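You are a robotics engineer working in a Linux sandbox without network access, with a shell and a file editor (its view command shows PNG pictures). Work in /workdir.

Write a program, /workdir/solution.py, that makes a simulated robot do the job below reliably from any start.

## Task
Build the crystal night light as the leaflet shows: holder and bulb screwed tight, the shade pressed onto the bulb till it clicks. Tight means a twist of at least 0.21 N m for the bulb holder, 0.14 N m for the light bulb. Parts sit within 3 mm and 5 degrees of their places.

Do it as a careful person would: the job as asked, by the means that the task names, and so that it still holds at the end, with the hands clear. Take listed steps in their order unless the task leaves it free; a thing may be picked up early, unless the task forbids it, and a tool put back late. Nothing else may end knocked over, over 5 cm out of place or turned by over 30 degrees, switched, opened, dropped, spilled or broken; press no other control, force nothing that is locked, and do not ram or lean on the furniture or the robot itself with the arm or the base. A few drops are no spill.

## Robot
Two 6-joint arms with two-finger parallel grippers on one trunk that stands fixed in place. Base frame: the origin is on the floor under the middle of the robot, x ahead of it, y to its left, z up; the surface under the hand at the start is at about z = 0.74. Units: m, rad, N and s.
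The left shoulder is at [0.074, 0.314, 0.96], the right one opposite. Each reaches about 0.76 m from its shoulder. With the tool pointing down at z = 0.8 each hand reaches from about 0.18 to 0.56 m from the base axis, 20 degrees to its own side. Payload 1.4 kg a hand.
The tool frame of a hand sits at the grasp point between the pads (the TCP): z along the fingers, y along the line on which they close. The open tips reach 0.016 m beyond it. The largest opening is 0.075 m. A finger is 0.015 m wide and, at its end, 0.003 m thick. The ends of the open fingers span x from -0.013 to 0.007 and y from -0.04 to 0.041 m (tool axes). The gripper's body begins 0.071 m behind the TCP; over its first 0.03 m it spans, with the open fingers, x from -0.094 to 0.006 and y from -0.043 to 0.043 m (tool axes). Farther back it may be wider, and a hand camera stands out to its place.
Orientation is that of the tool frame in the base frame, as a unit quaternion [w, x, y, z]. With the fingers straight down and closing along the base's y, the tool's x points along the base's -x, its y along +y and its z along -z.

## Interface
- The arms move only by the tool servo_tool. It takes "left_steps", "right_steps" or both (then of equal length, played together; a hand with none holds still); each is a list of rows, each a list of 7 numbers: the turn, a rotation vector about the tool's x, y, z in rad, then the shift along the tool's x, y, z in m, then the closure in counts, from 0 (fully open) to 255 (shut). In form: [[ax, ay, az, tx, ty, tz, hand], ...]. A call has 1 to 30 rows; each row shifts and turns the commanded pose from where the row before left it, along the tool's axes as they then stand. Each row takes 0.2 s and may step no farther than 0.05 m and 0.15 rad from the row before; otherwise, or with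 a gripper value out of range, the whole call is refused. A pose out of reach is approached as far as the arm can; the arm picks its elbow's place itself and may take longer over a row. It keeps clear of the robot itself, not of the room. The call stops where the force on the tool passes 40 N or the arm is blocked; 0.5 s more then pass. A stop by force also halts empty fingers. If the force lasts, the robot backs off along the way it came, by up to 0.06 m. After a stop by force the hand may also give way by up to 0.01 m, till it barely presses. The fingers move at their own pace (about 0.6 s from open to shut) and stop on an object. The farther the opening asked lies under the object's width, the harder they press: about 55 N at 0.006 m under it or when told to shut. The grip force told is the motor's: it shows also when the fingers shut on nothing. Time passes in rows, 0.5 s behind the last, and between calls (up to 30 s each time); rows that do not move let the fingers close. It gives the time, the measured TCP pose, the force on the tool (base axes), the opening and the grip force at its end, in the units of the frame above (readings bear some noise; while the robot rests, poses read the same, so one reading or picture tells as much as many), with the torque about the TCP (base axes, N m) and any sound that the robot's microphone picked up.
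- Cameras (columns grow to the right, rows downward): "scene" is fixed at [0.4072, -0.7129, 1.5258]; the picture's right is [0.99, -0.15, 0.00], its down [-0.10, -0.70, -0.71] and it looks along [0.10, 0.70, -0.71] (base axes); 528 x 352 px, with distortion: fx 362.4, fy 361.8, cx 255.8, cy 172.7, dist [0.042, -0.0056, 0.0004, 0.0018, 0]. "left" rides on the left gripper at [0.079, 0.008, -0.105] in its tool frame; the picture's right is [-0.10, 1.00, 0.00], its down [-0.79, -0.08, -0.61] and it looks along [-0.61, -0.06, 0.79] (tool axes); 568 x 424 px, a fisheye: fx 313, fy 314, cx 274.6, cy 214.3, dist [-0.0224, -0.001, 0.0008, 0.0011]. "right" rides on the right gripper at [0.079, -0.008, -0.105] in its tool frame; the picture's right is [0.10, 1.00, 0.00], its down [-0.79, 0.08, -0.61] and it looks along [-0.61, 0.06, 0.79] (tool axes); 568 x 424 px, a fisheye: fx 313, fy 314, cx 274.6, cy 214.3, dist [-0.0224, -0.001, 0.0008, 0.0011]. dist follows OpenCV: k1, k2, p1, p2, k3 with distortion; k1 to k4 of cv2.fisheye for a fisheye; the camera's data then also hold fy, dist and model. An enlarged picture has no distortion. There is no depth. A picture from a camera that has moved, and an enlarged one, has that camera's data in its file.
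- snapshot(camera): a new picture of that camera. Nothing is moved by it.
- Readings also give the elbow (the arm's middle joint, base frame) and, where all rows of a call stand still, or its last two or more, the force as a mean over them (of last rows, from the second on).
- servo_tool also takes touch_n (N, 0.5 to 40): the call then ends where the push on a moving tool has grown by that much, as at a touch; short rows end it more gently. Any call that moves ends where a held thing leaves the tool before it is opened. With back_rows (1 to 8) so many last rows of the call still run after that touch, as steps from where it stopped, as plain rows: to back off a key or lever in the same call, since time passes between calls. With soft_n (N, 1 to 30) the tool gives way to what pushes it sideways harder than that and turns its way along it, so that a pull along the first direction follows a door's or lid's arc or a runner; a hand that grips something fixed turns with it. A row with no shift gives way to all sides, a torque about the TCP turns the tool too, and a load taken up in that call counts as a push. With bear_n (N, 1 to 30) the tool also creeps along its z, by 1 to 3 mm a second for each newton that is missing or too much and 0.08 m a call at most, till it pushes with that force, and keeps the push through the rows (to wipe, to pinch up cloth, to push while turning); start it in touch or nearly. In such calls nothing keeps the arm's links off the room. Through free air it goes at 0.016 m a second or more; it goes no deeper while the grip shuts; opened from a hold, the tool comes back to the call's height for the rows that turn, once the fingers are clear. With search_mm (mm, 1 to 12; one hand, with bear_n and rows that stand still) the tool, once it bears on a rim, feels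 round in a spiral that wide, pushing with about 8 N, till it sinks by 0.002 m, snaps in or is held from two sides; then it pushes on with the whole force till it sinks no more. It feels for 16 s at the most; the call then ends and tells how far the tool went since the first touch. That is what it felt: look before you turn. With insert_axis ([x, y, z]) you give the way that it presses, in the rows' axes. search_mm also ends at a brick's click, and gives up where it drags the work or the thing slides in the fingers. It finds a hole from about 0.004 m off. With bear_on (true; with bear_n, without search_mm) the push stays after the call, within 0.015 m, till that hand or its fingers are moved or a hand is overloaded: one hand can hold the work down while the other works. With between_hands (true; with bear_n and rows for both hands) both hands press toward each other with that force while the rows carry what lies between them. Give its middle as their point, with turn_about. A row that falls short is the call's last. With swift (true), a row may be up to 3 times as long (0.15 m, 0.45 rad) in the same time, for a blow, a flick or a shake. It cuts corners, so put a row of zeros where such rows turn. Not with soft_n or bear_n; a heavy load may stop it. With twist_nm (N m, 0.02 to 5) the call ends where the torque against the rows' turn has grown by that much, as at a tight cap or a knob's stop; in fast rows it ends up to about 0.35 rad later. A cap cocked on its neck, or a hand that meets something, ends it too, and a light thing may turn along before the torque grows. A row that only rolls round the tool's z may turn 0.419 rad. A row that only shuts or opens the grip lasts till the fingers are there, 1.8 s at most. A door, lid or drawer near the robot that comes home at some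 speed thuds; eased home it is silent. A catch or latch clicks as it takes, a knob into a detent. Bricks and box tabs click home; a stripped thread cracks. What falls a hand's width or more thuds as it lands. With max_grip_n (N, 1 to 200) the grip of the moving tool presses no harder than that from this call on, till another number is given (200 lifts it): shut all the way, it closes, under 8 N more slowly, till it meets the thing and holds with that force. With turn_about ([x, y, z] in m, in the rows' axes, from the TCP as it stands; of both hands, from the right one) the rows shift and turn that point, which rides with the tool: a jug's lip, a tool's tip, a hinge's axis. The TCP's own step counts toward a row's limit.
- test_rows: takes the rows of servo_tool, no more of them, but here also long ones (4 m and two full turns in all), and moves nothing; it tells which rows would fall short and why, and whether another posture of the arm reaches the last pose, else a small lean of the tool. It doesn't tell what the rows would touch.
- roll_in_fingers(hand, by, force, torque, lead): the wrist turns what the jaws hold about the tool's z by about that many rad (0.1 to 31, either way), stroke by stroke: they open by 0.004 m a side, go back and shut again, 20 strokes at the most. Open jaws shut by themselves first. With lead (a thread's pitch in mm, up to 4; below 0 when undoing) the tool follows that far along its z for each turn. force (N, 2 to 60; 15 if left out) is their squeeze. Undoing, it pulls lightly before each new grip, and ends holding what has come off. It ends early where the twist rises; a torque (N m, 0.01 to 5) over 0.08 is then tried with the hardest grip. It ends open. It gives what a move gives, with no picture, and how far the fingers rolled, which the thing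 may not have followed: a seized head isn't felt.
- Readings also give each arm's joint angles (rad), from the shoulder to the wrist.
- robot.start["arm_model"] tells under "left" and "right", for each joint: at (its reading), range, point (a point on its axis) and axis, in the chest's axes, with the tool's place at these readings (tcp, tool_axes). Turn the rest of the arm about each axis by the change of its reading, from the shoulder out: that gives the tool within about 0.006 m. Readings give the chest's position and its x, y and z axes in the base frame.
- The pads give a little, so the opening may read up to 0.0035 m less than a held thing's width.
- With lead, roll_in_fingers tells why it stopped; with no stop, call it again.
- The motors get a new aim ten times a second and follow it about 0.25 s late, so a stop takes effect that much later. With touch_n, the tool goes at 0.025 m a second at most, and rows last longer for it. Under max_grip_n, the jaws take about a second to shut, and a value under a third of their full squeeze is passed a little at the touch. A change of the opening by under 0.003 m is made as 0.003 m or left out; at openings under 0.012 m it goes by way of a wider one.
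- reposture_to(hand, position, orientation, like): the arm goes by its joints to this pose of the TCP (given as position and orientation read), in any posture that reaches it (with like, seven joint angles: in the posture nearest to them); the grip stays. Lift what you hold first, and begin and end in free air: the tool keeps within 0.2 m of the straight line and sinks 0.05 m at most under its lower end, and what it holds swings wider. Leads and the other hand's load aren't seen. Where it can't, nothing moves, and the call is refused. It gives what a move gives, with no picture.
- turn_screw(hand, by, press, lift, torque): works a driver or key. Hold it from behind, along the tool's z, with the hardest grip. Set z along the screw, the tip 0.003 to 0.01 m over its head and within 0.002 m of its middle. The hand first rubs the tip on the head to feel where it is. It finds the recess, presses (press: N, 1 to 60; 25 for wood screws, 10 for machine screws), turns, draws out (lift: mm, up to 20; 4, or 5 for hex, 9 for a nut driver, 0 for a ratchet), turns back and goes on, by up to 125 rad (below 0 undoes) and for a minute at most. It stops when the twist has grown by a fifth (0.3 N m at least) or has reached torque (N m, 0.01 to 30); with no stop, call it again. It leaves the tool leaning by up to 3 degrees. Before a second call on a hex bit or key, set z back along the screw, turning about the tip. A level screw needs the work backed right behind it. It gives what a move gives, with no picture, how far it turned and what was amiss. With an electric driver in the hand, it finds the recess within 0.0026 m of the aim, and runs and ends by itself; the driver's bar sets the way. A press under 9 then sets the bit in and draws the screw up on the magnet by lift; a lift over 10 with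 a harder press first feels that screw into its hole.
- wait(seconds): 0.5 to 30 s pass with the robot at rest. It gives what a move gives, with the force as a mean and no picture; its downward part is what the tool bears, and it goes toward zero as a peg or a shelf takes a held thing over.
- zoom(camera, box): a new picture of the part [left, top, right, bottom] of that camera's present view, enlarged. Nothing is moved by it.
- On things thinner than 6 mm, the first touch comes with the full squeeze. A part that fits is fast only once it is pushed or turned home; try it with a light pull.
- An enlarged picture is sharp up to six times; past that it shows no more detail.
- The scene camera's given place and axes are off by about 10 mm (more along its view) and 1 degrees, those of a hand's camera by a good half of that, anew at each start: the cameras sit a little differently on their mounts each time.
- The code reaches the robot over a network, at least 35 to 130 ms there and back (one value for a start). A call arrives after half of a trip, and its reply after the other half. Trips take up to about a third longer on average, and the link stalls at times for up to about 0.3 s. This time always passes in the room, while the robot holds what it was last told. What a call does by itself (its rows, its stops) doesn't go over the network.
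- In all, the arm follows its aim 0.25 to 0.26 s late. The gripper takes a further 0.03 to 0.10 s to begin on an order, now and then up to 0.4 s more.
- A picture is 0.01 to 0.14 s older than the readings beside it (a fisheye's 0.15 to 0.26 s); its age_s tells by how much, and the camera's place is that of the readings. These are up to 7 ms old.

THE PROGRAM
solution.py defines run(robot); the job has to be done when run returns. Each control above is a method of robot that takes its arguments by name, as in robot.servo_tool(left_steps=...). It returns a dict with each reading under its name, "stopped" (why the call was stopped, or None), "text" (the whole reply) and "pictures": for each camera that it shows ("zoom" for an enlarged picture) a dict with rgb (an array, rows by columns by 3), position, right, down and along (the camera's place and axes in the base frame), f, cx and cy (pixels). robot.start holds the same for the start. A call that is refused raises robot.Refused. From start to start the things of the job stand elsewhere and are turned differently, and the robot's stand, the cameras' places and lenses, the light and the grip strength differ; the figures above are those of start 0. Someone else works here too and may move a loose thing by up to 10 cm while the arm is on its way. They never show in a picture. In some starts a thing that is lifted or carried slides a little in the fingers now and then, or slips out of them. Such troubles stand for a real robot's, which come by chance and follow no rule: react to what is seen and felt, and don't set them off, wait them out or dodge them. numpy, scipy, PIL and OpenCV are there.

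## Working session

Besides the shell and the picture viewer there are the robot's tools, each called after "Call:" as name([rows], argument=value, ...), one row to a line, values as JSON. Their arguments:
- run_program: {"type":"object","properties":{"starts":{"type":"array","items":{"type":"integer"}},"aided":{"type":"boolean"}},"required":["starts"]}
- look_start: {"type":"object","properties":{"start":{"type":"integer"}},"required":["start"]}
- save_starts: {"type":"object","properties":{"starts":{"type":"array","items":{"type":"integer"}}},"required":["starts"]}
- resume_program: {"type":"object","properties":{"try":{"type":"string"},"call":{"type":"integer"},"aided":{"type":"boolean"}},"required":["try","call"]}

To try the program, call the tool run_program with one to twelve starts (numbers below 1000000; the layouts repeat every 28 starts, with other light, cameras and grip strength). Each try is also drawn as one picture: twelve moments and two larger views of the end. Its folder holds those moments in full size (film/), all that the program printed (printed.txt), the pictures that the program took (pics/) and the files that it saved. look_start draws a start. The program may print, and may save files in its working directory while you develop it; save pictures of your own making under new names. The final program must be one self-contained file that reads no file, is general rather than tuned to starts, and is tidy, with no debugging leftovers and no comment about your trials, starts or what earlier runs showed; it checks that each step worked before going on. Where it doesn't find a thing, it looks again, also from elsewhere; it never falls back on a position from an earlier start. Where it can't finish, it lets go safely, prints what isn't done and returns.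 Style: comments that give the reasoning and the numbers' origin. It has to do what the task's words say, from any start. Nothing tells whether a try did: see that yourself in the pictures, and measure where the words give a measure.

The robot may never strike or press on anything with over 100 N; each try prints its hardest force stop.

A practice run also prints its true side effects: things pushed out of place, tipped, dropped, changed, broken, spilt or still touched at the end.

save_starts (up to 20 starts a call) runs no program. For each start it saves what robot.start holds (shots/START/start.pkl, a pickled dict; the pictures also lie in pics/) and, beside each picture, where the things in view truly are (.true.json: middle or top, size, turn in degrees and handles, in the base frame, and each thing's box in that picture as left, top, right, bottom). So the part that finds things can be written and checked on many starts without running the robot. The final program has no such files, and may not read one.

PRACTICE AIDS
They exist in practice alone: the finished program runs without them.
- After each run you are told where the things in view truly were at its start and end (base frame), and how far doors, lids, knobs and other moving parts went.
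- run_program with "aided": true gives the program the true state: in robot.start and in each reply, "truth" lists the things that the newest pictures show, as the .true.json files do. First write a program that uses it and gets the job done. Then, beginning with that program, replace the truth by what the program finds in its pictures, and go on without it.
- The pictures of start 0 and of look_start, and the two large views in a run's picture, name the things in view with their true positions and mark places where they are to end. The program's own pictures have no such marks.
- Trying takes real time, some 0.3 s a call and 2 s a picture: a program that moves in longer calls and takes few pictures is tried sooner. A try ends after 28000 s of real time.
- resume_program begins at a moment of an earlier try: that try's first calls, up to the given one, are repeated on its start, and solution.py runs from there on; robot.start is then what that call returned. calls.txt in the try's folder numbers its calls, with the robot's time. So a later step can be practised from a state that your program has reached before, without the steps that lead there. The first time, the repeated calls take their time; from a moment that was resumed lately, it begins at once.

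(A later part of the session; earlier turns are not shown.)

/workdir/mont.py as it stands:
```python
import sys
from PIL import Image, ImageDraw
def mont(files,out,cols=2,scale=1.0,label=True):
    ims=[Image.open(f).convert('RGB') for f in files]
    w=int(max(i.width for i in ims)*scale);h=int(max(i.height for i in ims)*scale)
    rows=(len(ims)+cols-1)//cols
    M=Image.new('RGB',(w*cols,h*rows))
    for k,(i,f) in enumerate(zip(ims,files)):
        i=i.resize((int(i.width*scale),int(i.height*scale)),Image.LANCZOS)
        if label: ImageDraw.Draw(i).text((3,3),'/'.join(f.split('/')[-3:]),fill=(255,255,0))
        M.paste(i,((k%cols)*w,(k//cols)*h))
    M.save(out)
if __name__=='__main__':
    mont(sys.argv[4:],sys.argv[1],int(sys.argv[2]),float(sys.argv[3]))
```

Call:
resume_program(try="029_start19", call=537, aided=true)

```text
start 19: the program ran to its end; ended at 874 s after 44 calls; force stops 0; side effects: lamp shade is still touched; picture: runs/032_start19/film.png
truly, at the start (base frame, m): night light foot middle [0.42, 0.024, 0.838], turned 45.0 degrees; bronze collar middle [0.533, 0.413, 0.751], turned -98.0 degrees; large crystal ball middle [0.284, 0.37, 0.769], turned 177.0 degrees; brass bead middle [0.428, 0.474, 0.746], turned -15.0 degrees; small crystal ball middle [0.501, 0.273, 0.764], turned 1.0 degrees; drip dish middle [0.385, 0.339, 0.759], turned -121.0 degrees; candle sleeve middle [0.413, 0.226, 0.767], turned 69.0 degrees; bulb holder middle [0.449, -0.145, 0.763], turned -100.0 degrees; light bulb middle [0.289, -0.176, 0.764], turned -59.0 degrees; small lampshade middle [0.434, -0.317, 0.795], turned -70.0 degrees; crystal ball board middle [0.405, 0.309, 0.749], turned -83.0 degrees; lampshade board middle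 [0.389, -0.208, 0.751], turned -96.0 degrees; folded blue t-shirt middle [0.415, -0.66, 0.771], turned -89.0 degrees; folded blue t-shirt middle [0.425, -0.655, 0.75], turned -91.0 degrees
truly, at the end (base frame, m): night light foot middle [0.409, 0.024, 0.839], turned 17.0 degrees; bronze collar middle [0.409, 0.023, 0.771], turned -170.0 degrees; large crystal ball middle [0.409, 0.025, 0.798], turned 34.0 degrees; brass bead middle [0.409, 0.024, 0.825], turned -111.0 degrees; small crystal ball middle [0.41, 0.025, 0.847], turned -64.0 degrees; drip dish middle [0.41, 0.025, 0.875], turned -174.0 degrees; candle sleeve middle [0.41, 0.025, 0.904], turned -1.0 degrees; bulb holder middle [0.41, 0.026, 0.942], turned -134.0 degrees; light bulb middle [0.411, 0.026, 0.981], turned 126.0 degrees; small lampshade middle [0.408, 0.025, 1.007], turned -23.0 degrees; crystal ball board middle [0.405, 0.309, 0.749], turned -83.0 degrees; lampshade board middle [0.389, -0.208, 0.751], turned -96.0 degrees; night light leaflet middle [0.767, 0.047, 0.873], turned -76.0 degrees
```

```bash
cd /workdir && cat runs/032_start19/log.txt | cut -c1-260
```

```text
826 resync [  0.    0.    0.   -1.6 -39.   -5. ] [-3.2 -1.2 -1.   1.2  1.5  1. ]
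827 resync [ 43.   10.6 -45.   49.  165.  155. ] [-5.2 -1.2  0.   0.8 -3.5 -1. ]
827 bulb [404.87  20.57 980.06]
832 grasps 424 [((55, np.int64(2)), np.float64(0.5)), ((40, np.int64(2)), np.float64(0.5)), ((50, np.int64(2)), np.float64(0.5)), ((60, np.int64(2)), np.float64(0.5)), ((50, np.int64(2)), np.float64(0.6)), ((60, np.int64(2)), np.float64(0.6)), ((50, np.int64(2
832 (45, np.int64(2)) (np.float64(0.38795420243324674), np.float64(0.748894850978305))
837 #0 pshade 0.76/0.70 measure [ 2.13  0.43 -2.51] 0.3407
839 #1 pshade 0.81/0.81 measure [ 1.76 -0.91  1.23] 0.2857
840 #2 pshade 0.82/0.85 measure [-0.91 -0.14 -0.75] 0.2773
842 at grasp 0.8181 2 [1.12 0.43 0.1 ]
844 gripped 0.0139 30.2 [26.97 -1.   37.69] [28.28  0.   38.28]
845 #3 pshade 0.80/0.93 hold [0.74 0.27 1.13] 0.524 [27.71  0.27 38.82] 44.42 -0.5121
845    TRUTH pshade [0.431, -0.315, 0.835] t0 y-70;
852    TRUTH t bulb [0.408, 0.023, 0.98] t0 y126; pshade [0.404, 0.02, 1.084] t1 y-29;
852 #4 pshade 0.85/1.00 measure [ 3.71 -2.68 -5.09] 0.6668
852 #5 holder 0.67/0.90 measure [ 3.73 -1.5  -5.05] 1.89
852 left sees [ -3.12  -4.47 143.17] [ 0.   -0.01  1.  ]
852 #6 whole
852 #7 whole
854 z 0.08 [ 0.    2.76 79.79] [1.9, 2.4, 2.0] []
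854    TRUTH t bulb [0.408, 0.023, 0.98] t0 y126; pshade [0.405, 0.024, 1.062] t1 y-28;
856 z 0.06 [ 0.62  1.77 59.83] [1.9, 1.6, 1.1] []
856    TRUTH t bulb [0.408, 0.023, 0.98] t0 y126; pshade [0.406, 0.022, 1.042] t1 y-28;
857 z 0.05 [ 2.04  0.92 51.88] [2.7, 2.2, 0.8] []
857    TRUTH t bulb [0.408, 0.023, 0.98] t0 y126; pshade [0.408, 0.021, 1.033] t1 y-28;
858 z 0.04 [ 2.26  2.38 43.93] [1.2, 2.1, 1.6] []
858    TRUTH t bulb [0.408, 0.023, 0.98] t0 y126; pshade [0.408, 0.023, 1.026] t1 y-28;
860 z 0.035 [ 3.13  0.8  42.44] [1.7, 2.6, 1.8] []
860    TRUTH t bulb [0.408, 0.023, 0.98] t0 y126; pshade [0.409, 0.022, 1.024] t1 y-28;
860 #8 pshade 0.89/0.97 measure [ 4.13 -2.9  -5.85] 0.4624
860 #9 holder 0.64/0.88 measure [ 4.49 -2.63 -4.93] 0.7126
860 left sees [ 0.31 -1.53 81.93] [-0.01 -0.02  1.  ]
862 press 4 True [-1.37 -2.92 36.25] [ 0.12 -0.41  0.24] [0.7, 0.6, -0.5] [-0.03, -0.1, 0.01] [ -4.5    0.76  22.67  29.75 -10.02  10.  ] []
862    TRUTH t bulb [0.408, 0.023, 0.98] t0 y126; pshade [0.404, 0.019, 1.017] t1 y-28;
863 press 8 True [-5.8  -4.87 29.62] [ 0.76 -1.58 -0.04] [1.5, 1.4, 0.5] [0.08, -0.09, 0.02] [-1.66 24.34 27.61 63.46 -1.97  8.96] []
863    TRUTH t bulb [0.408, 0.023, 0.98] t0 y126; pshade [0.402, 0.02, 1.011] t5 y-25;
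865 press 12 True [-7.69 -6.5  24.39] [ 1.32 -2.23 -0.04] [-1.3, 0.7, 6.5] [0.05, -0.12, -0.03] [ 1.14 41.02 50.66 77.74  3.9   8.14] []
865    TRUTH t bulb [0.408, 0.023, 0.98] t0 y126; pshade [0.404, 0.021, 1.006] t10 y-24;
866 press 16 True [-8.13 -6.51 21.08] [ 1.39 -1.92 -0.11] [-0.9, -0.5, 12.1] [0.04, -0.08, 0.02] [ 1.33 62.95 69.92 98.24  5.75  9.29] []
866    TRUTH t bulb [0.408, 0.023, 0.98] t0 y126; pshade [0.404, 0.021, 1.006] t10 y-24;
868 press 20 True [-7.47 -6.94 20.32] [ 1.2  -1.4  -0.08] [-2.4, -1.9, 17.5] [0.07, -0.1, 0.04] [  2.22  91.05  87.1  122.74   5.66  11.67] []
868    TRUTH t bulb [0.408, 0.023, 0.98] t0 y126; pshade [0.404, 0.021, 1.006] t11 y-24;
870 press 24 True [-6.41 -6.56 16.39] [ 1.28 -1.37  0.  ] [-3.9, -2.3, 20.1] [0.08, -0.12, 0.01] [  3.11 113.62 100.86 152.92   4.4   13.34] []
870    TRUTH t bulb [0.408, 0.023, 0.98] t0 y126; pshade [0.404, 0.021, 1.006] t8 y-23;
871 press 28 True [-5.92 -6.68 10.95] [ 1.57 -1.57  0.08] [-3.2, -3.9, 21.6] [0.09, -0.17, 0.01] [  3.99 130.16 119.57 178.36   1.76  14.93] []
871    TRUTH t bulb [0.408, 0.023, 0.98] t0 y126; pshade [0.404, 0.021, 1.006] t7 y-23;
873 press 32 True [-3.45 -5.43  6.27] [ 1.39 -1.12  0.16] [-3.8, -4.2, 26.3] [0.12, -0.14, 0.02] [  4.89 145.71 137.21 215.67  -3.3   17.47] []
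873    TRUTH t bulb [0.408, 0.024, 0.98] t0 y126; pshade [0.405, 0.022, 1.006] t5 y-23;
874 press 36 True [ 0.26 -1.35  5.17] [ 0.5  -0.03  0.17] [-3.9, -3.9, 30.4] [0.05, -0.12, -0.01] [  3.77 164.72 152.53 274.05  -9.48  18.57] []
874    TRUTH t bulb [0.411, 0.026, 0.981] t1 y126; pshade [0.408, 0.025, 1.007] t6 y-23;
874  0.023, 1.391, 0.016]
left_elbow: [-0.111, 0.403, 1.107]
right_position: [0.4089, 0.0026, 1.021]
right_orientation: [0.317, -0.344, 0.877, 0.108]
right_contact_force: [-3.9, -3.9, 30.4]
right_mean force: [-3.55, -3.64, 30.49]
right_torque: [0.05, -0.12, -0.01]
right_gripper_width: 0.0139
right_grasp_force: 28.0
right_joint angles: [0.723, 0.281, 0.0, 1.445, 0.733, 1.585, -0.028]
right_elbow: [0.13, -0.239, 1.214]
right joints allow a turn about the tool's z of: [2.094, -2.094]
chest position: [-0.0006, -0.0002, 0.96]
chest axes: [[1.0, 0.0, 0.0006], [0.0, 1.0, 0.0002], [-0.0006, -0.0002, 1.0]]
Traceback (most recent call last):
  File "solution.py", line 1473, in run
    try: experiment(j)
         ~~~~~~~~~~^^^
  File "solution.py", line 1514, in experiment
    R.send(list(np.linspace(R.command,R.q,4)[1:]));j.let_go(R);R.line(R.pose()[0]+.025*UP);j.truth(SHADE,BULB);look();j.save()
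    ~~~~~~^^^^^^^^^^^^^^^^^^^^^^^^^^^^^^^^^^^^^^^^
  File "solution.py", line 1464, in send
    q0,c0=s.q,s.command;ok=_send(s,commands,rest,**o);MOVES.append(dict(side=s.side,t=s.reply['time'],q0=q0,c0=c0,q=s.q,c=s.command,n=len(commands),rest=rest,goal=getattr(s,'goal',None),ok=ok,held=s.held is not None,F=s.reply[s.side+'_contact_force'],T=s.reply
                           ~~~~~^^^^^^^^^^^^^^^^^^^^^
  File "solution.py", line 700, in send
    self.read(self.robot.servo_tool(**{self.side + "_steps": rows[i:i + 30]}, **options))
              ~~~~~~~~~~~~~~~~~~~~~^^^^^^^^^^^^^^^^^^^^^^^^^^^^^^^^^^^^^^^^^^^^^^^^^^^^^
Refused: row 1 steps farther than a row can; nothing moved
```

```bash
cd /workdir && python3 mont.py v/a.png 3 0.9 runs/032_start19/d00[346789].jpg; ls runs/032_start19/pics | tail -5; grep -il click runs/032_start19/* 2>/dev/null
```

```text
626_right.png
632_zoom.json
632_zoom.png
633_zoom.json
633_zoom.png
runs/032_start19/solution.py
```

View /workdir/v/a.png

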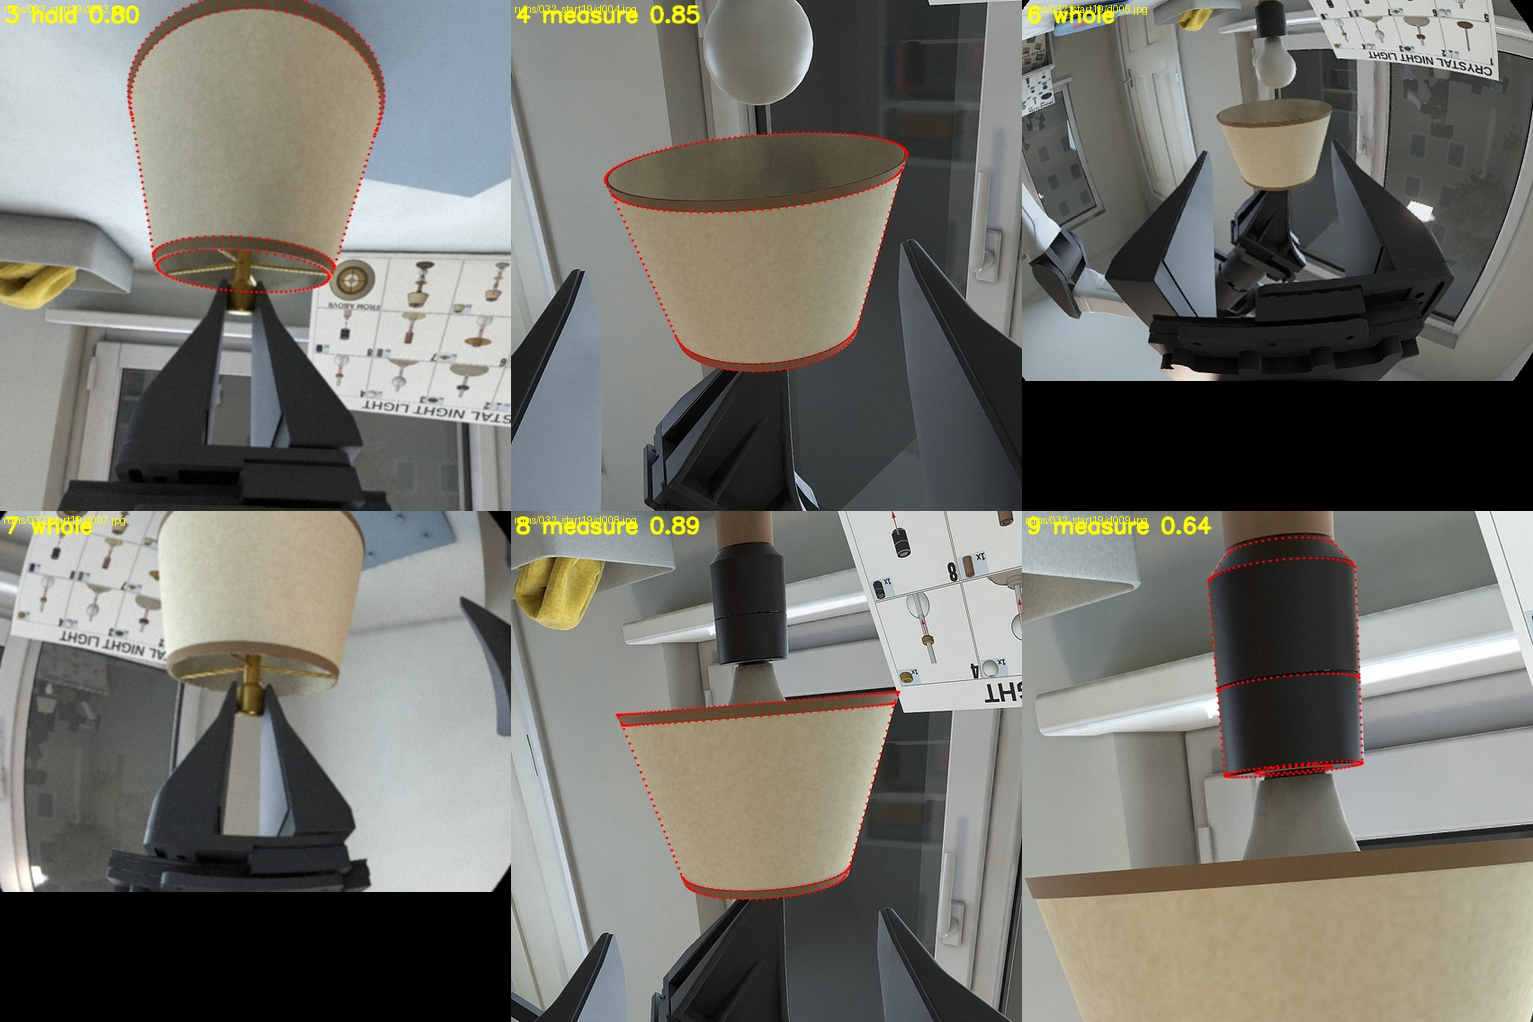

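View /workdir/runs/032_start19/film.png

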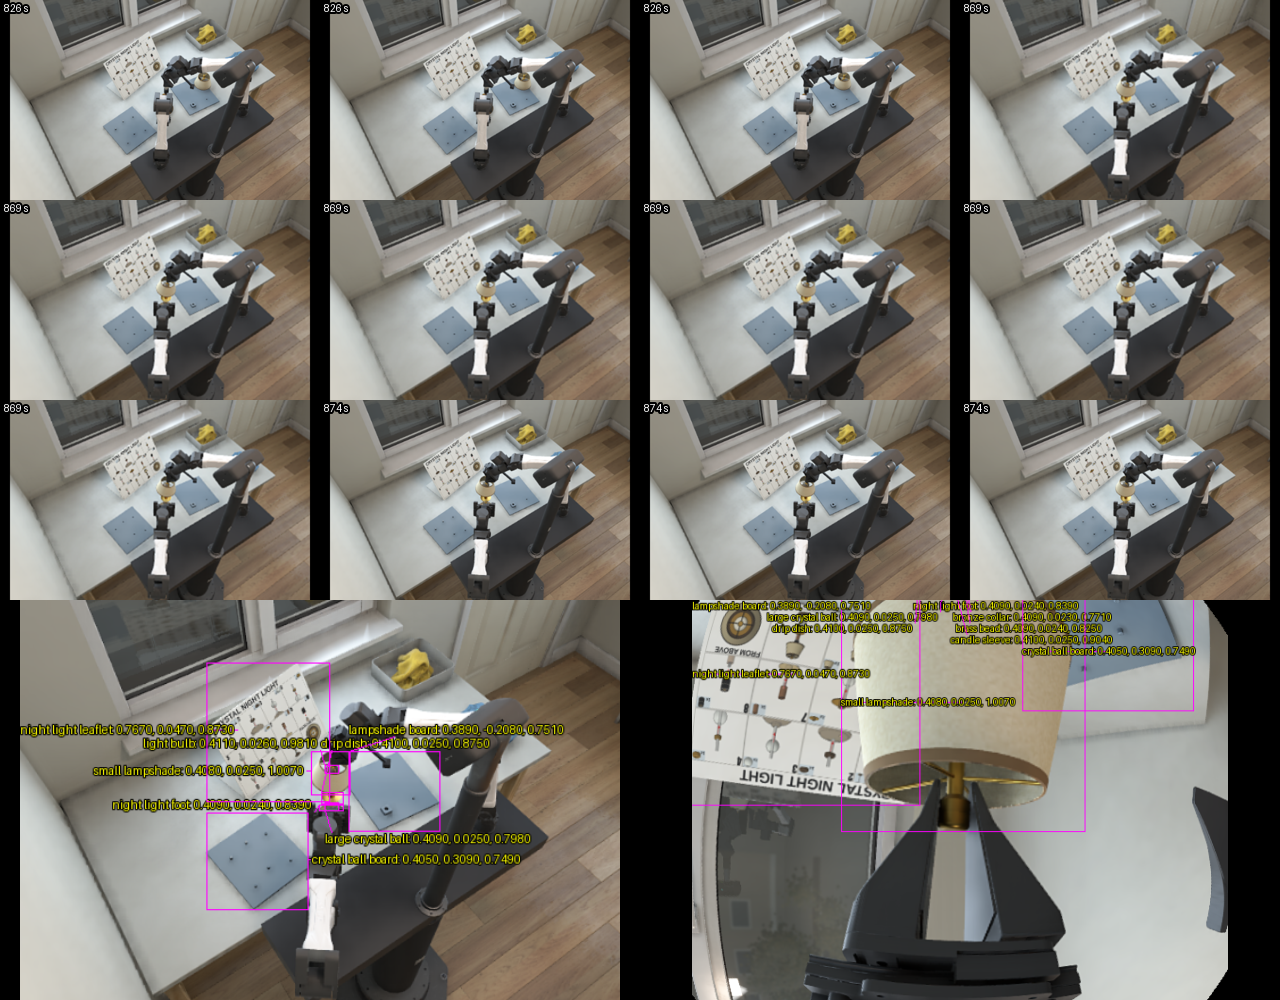

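```bash
cd /workdir; ls; ls src; wc -l src/*.py; cat mk.sh
```

```text
__pycache__
an1.py
an2.py
an3.py
an4.py
an5.py
an6.py
dev.py
kin.py
kin0.py
mk.sh
mont.py
pics
reach.py
runs
shots
solution.py
src
start0
t1.py
t10.py
t11.py
t12.py
t13.py
t14.py
t15.py
t16.py
t17.py
t18.py
t2.py
t3.py
t4.py
t5.py
t6.py
t7.py
t8.py
t9.py
v
a_geo.py
b_shapes.py
c_view.py
d_kin.py
e1.py
e10.py
e11.py
e12.py
e13.py
e14.py
e15.py
e16.py
e17.py
e2.py
e3.py
e4.py
e5.py
e6.py
e7.py
e8.py
e9.py
e_room.py
f_arm.py
g_eyes.py
h_hands.py
i_build.py
ik.txt
j_screw.py
x0.py
x1.py
x2.py
    67 src/a_geo.py
   133 src/b_shapes.py
   184 src/c_view.py
   160 src/d_kin.py
     9 src/e1.py
    15 src/e10.py
     5 src/e11.py
    21 src/e12.py
    16 src/e13.py
    15 src/e14.py
    29 src/e15.py
     3 src/e16.py
    39 src/e17.py
    14 src/e2.py
    28 src/e3.py
    22 src/e4.py
    31 src/e5.py
    17 src/e6.py
    25 src/e7.py
     9 src/e8.py
    16 src/e9.py
    83 src/e_room.py
   248 src/f_arm.py
   107 src/g_eyes.py
   168 src/h_hands.py
    87 src/i_build.py
   147 src/j_screw.py
    30 src/x0.py
    84 src/x1.py
    91 src/x2.py
  1903 total
#!/bin/sh
cd /workdir; cat src/[a-w]_*.py src/x2.py src/$1.py > solution.py; python3 -m py_compile solution.py
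```

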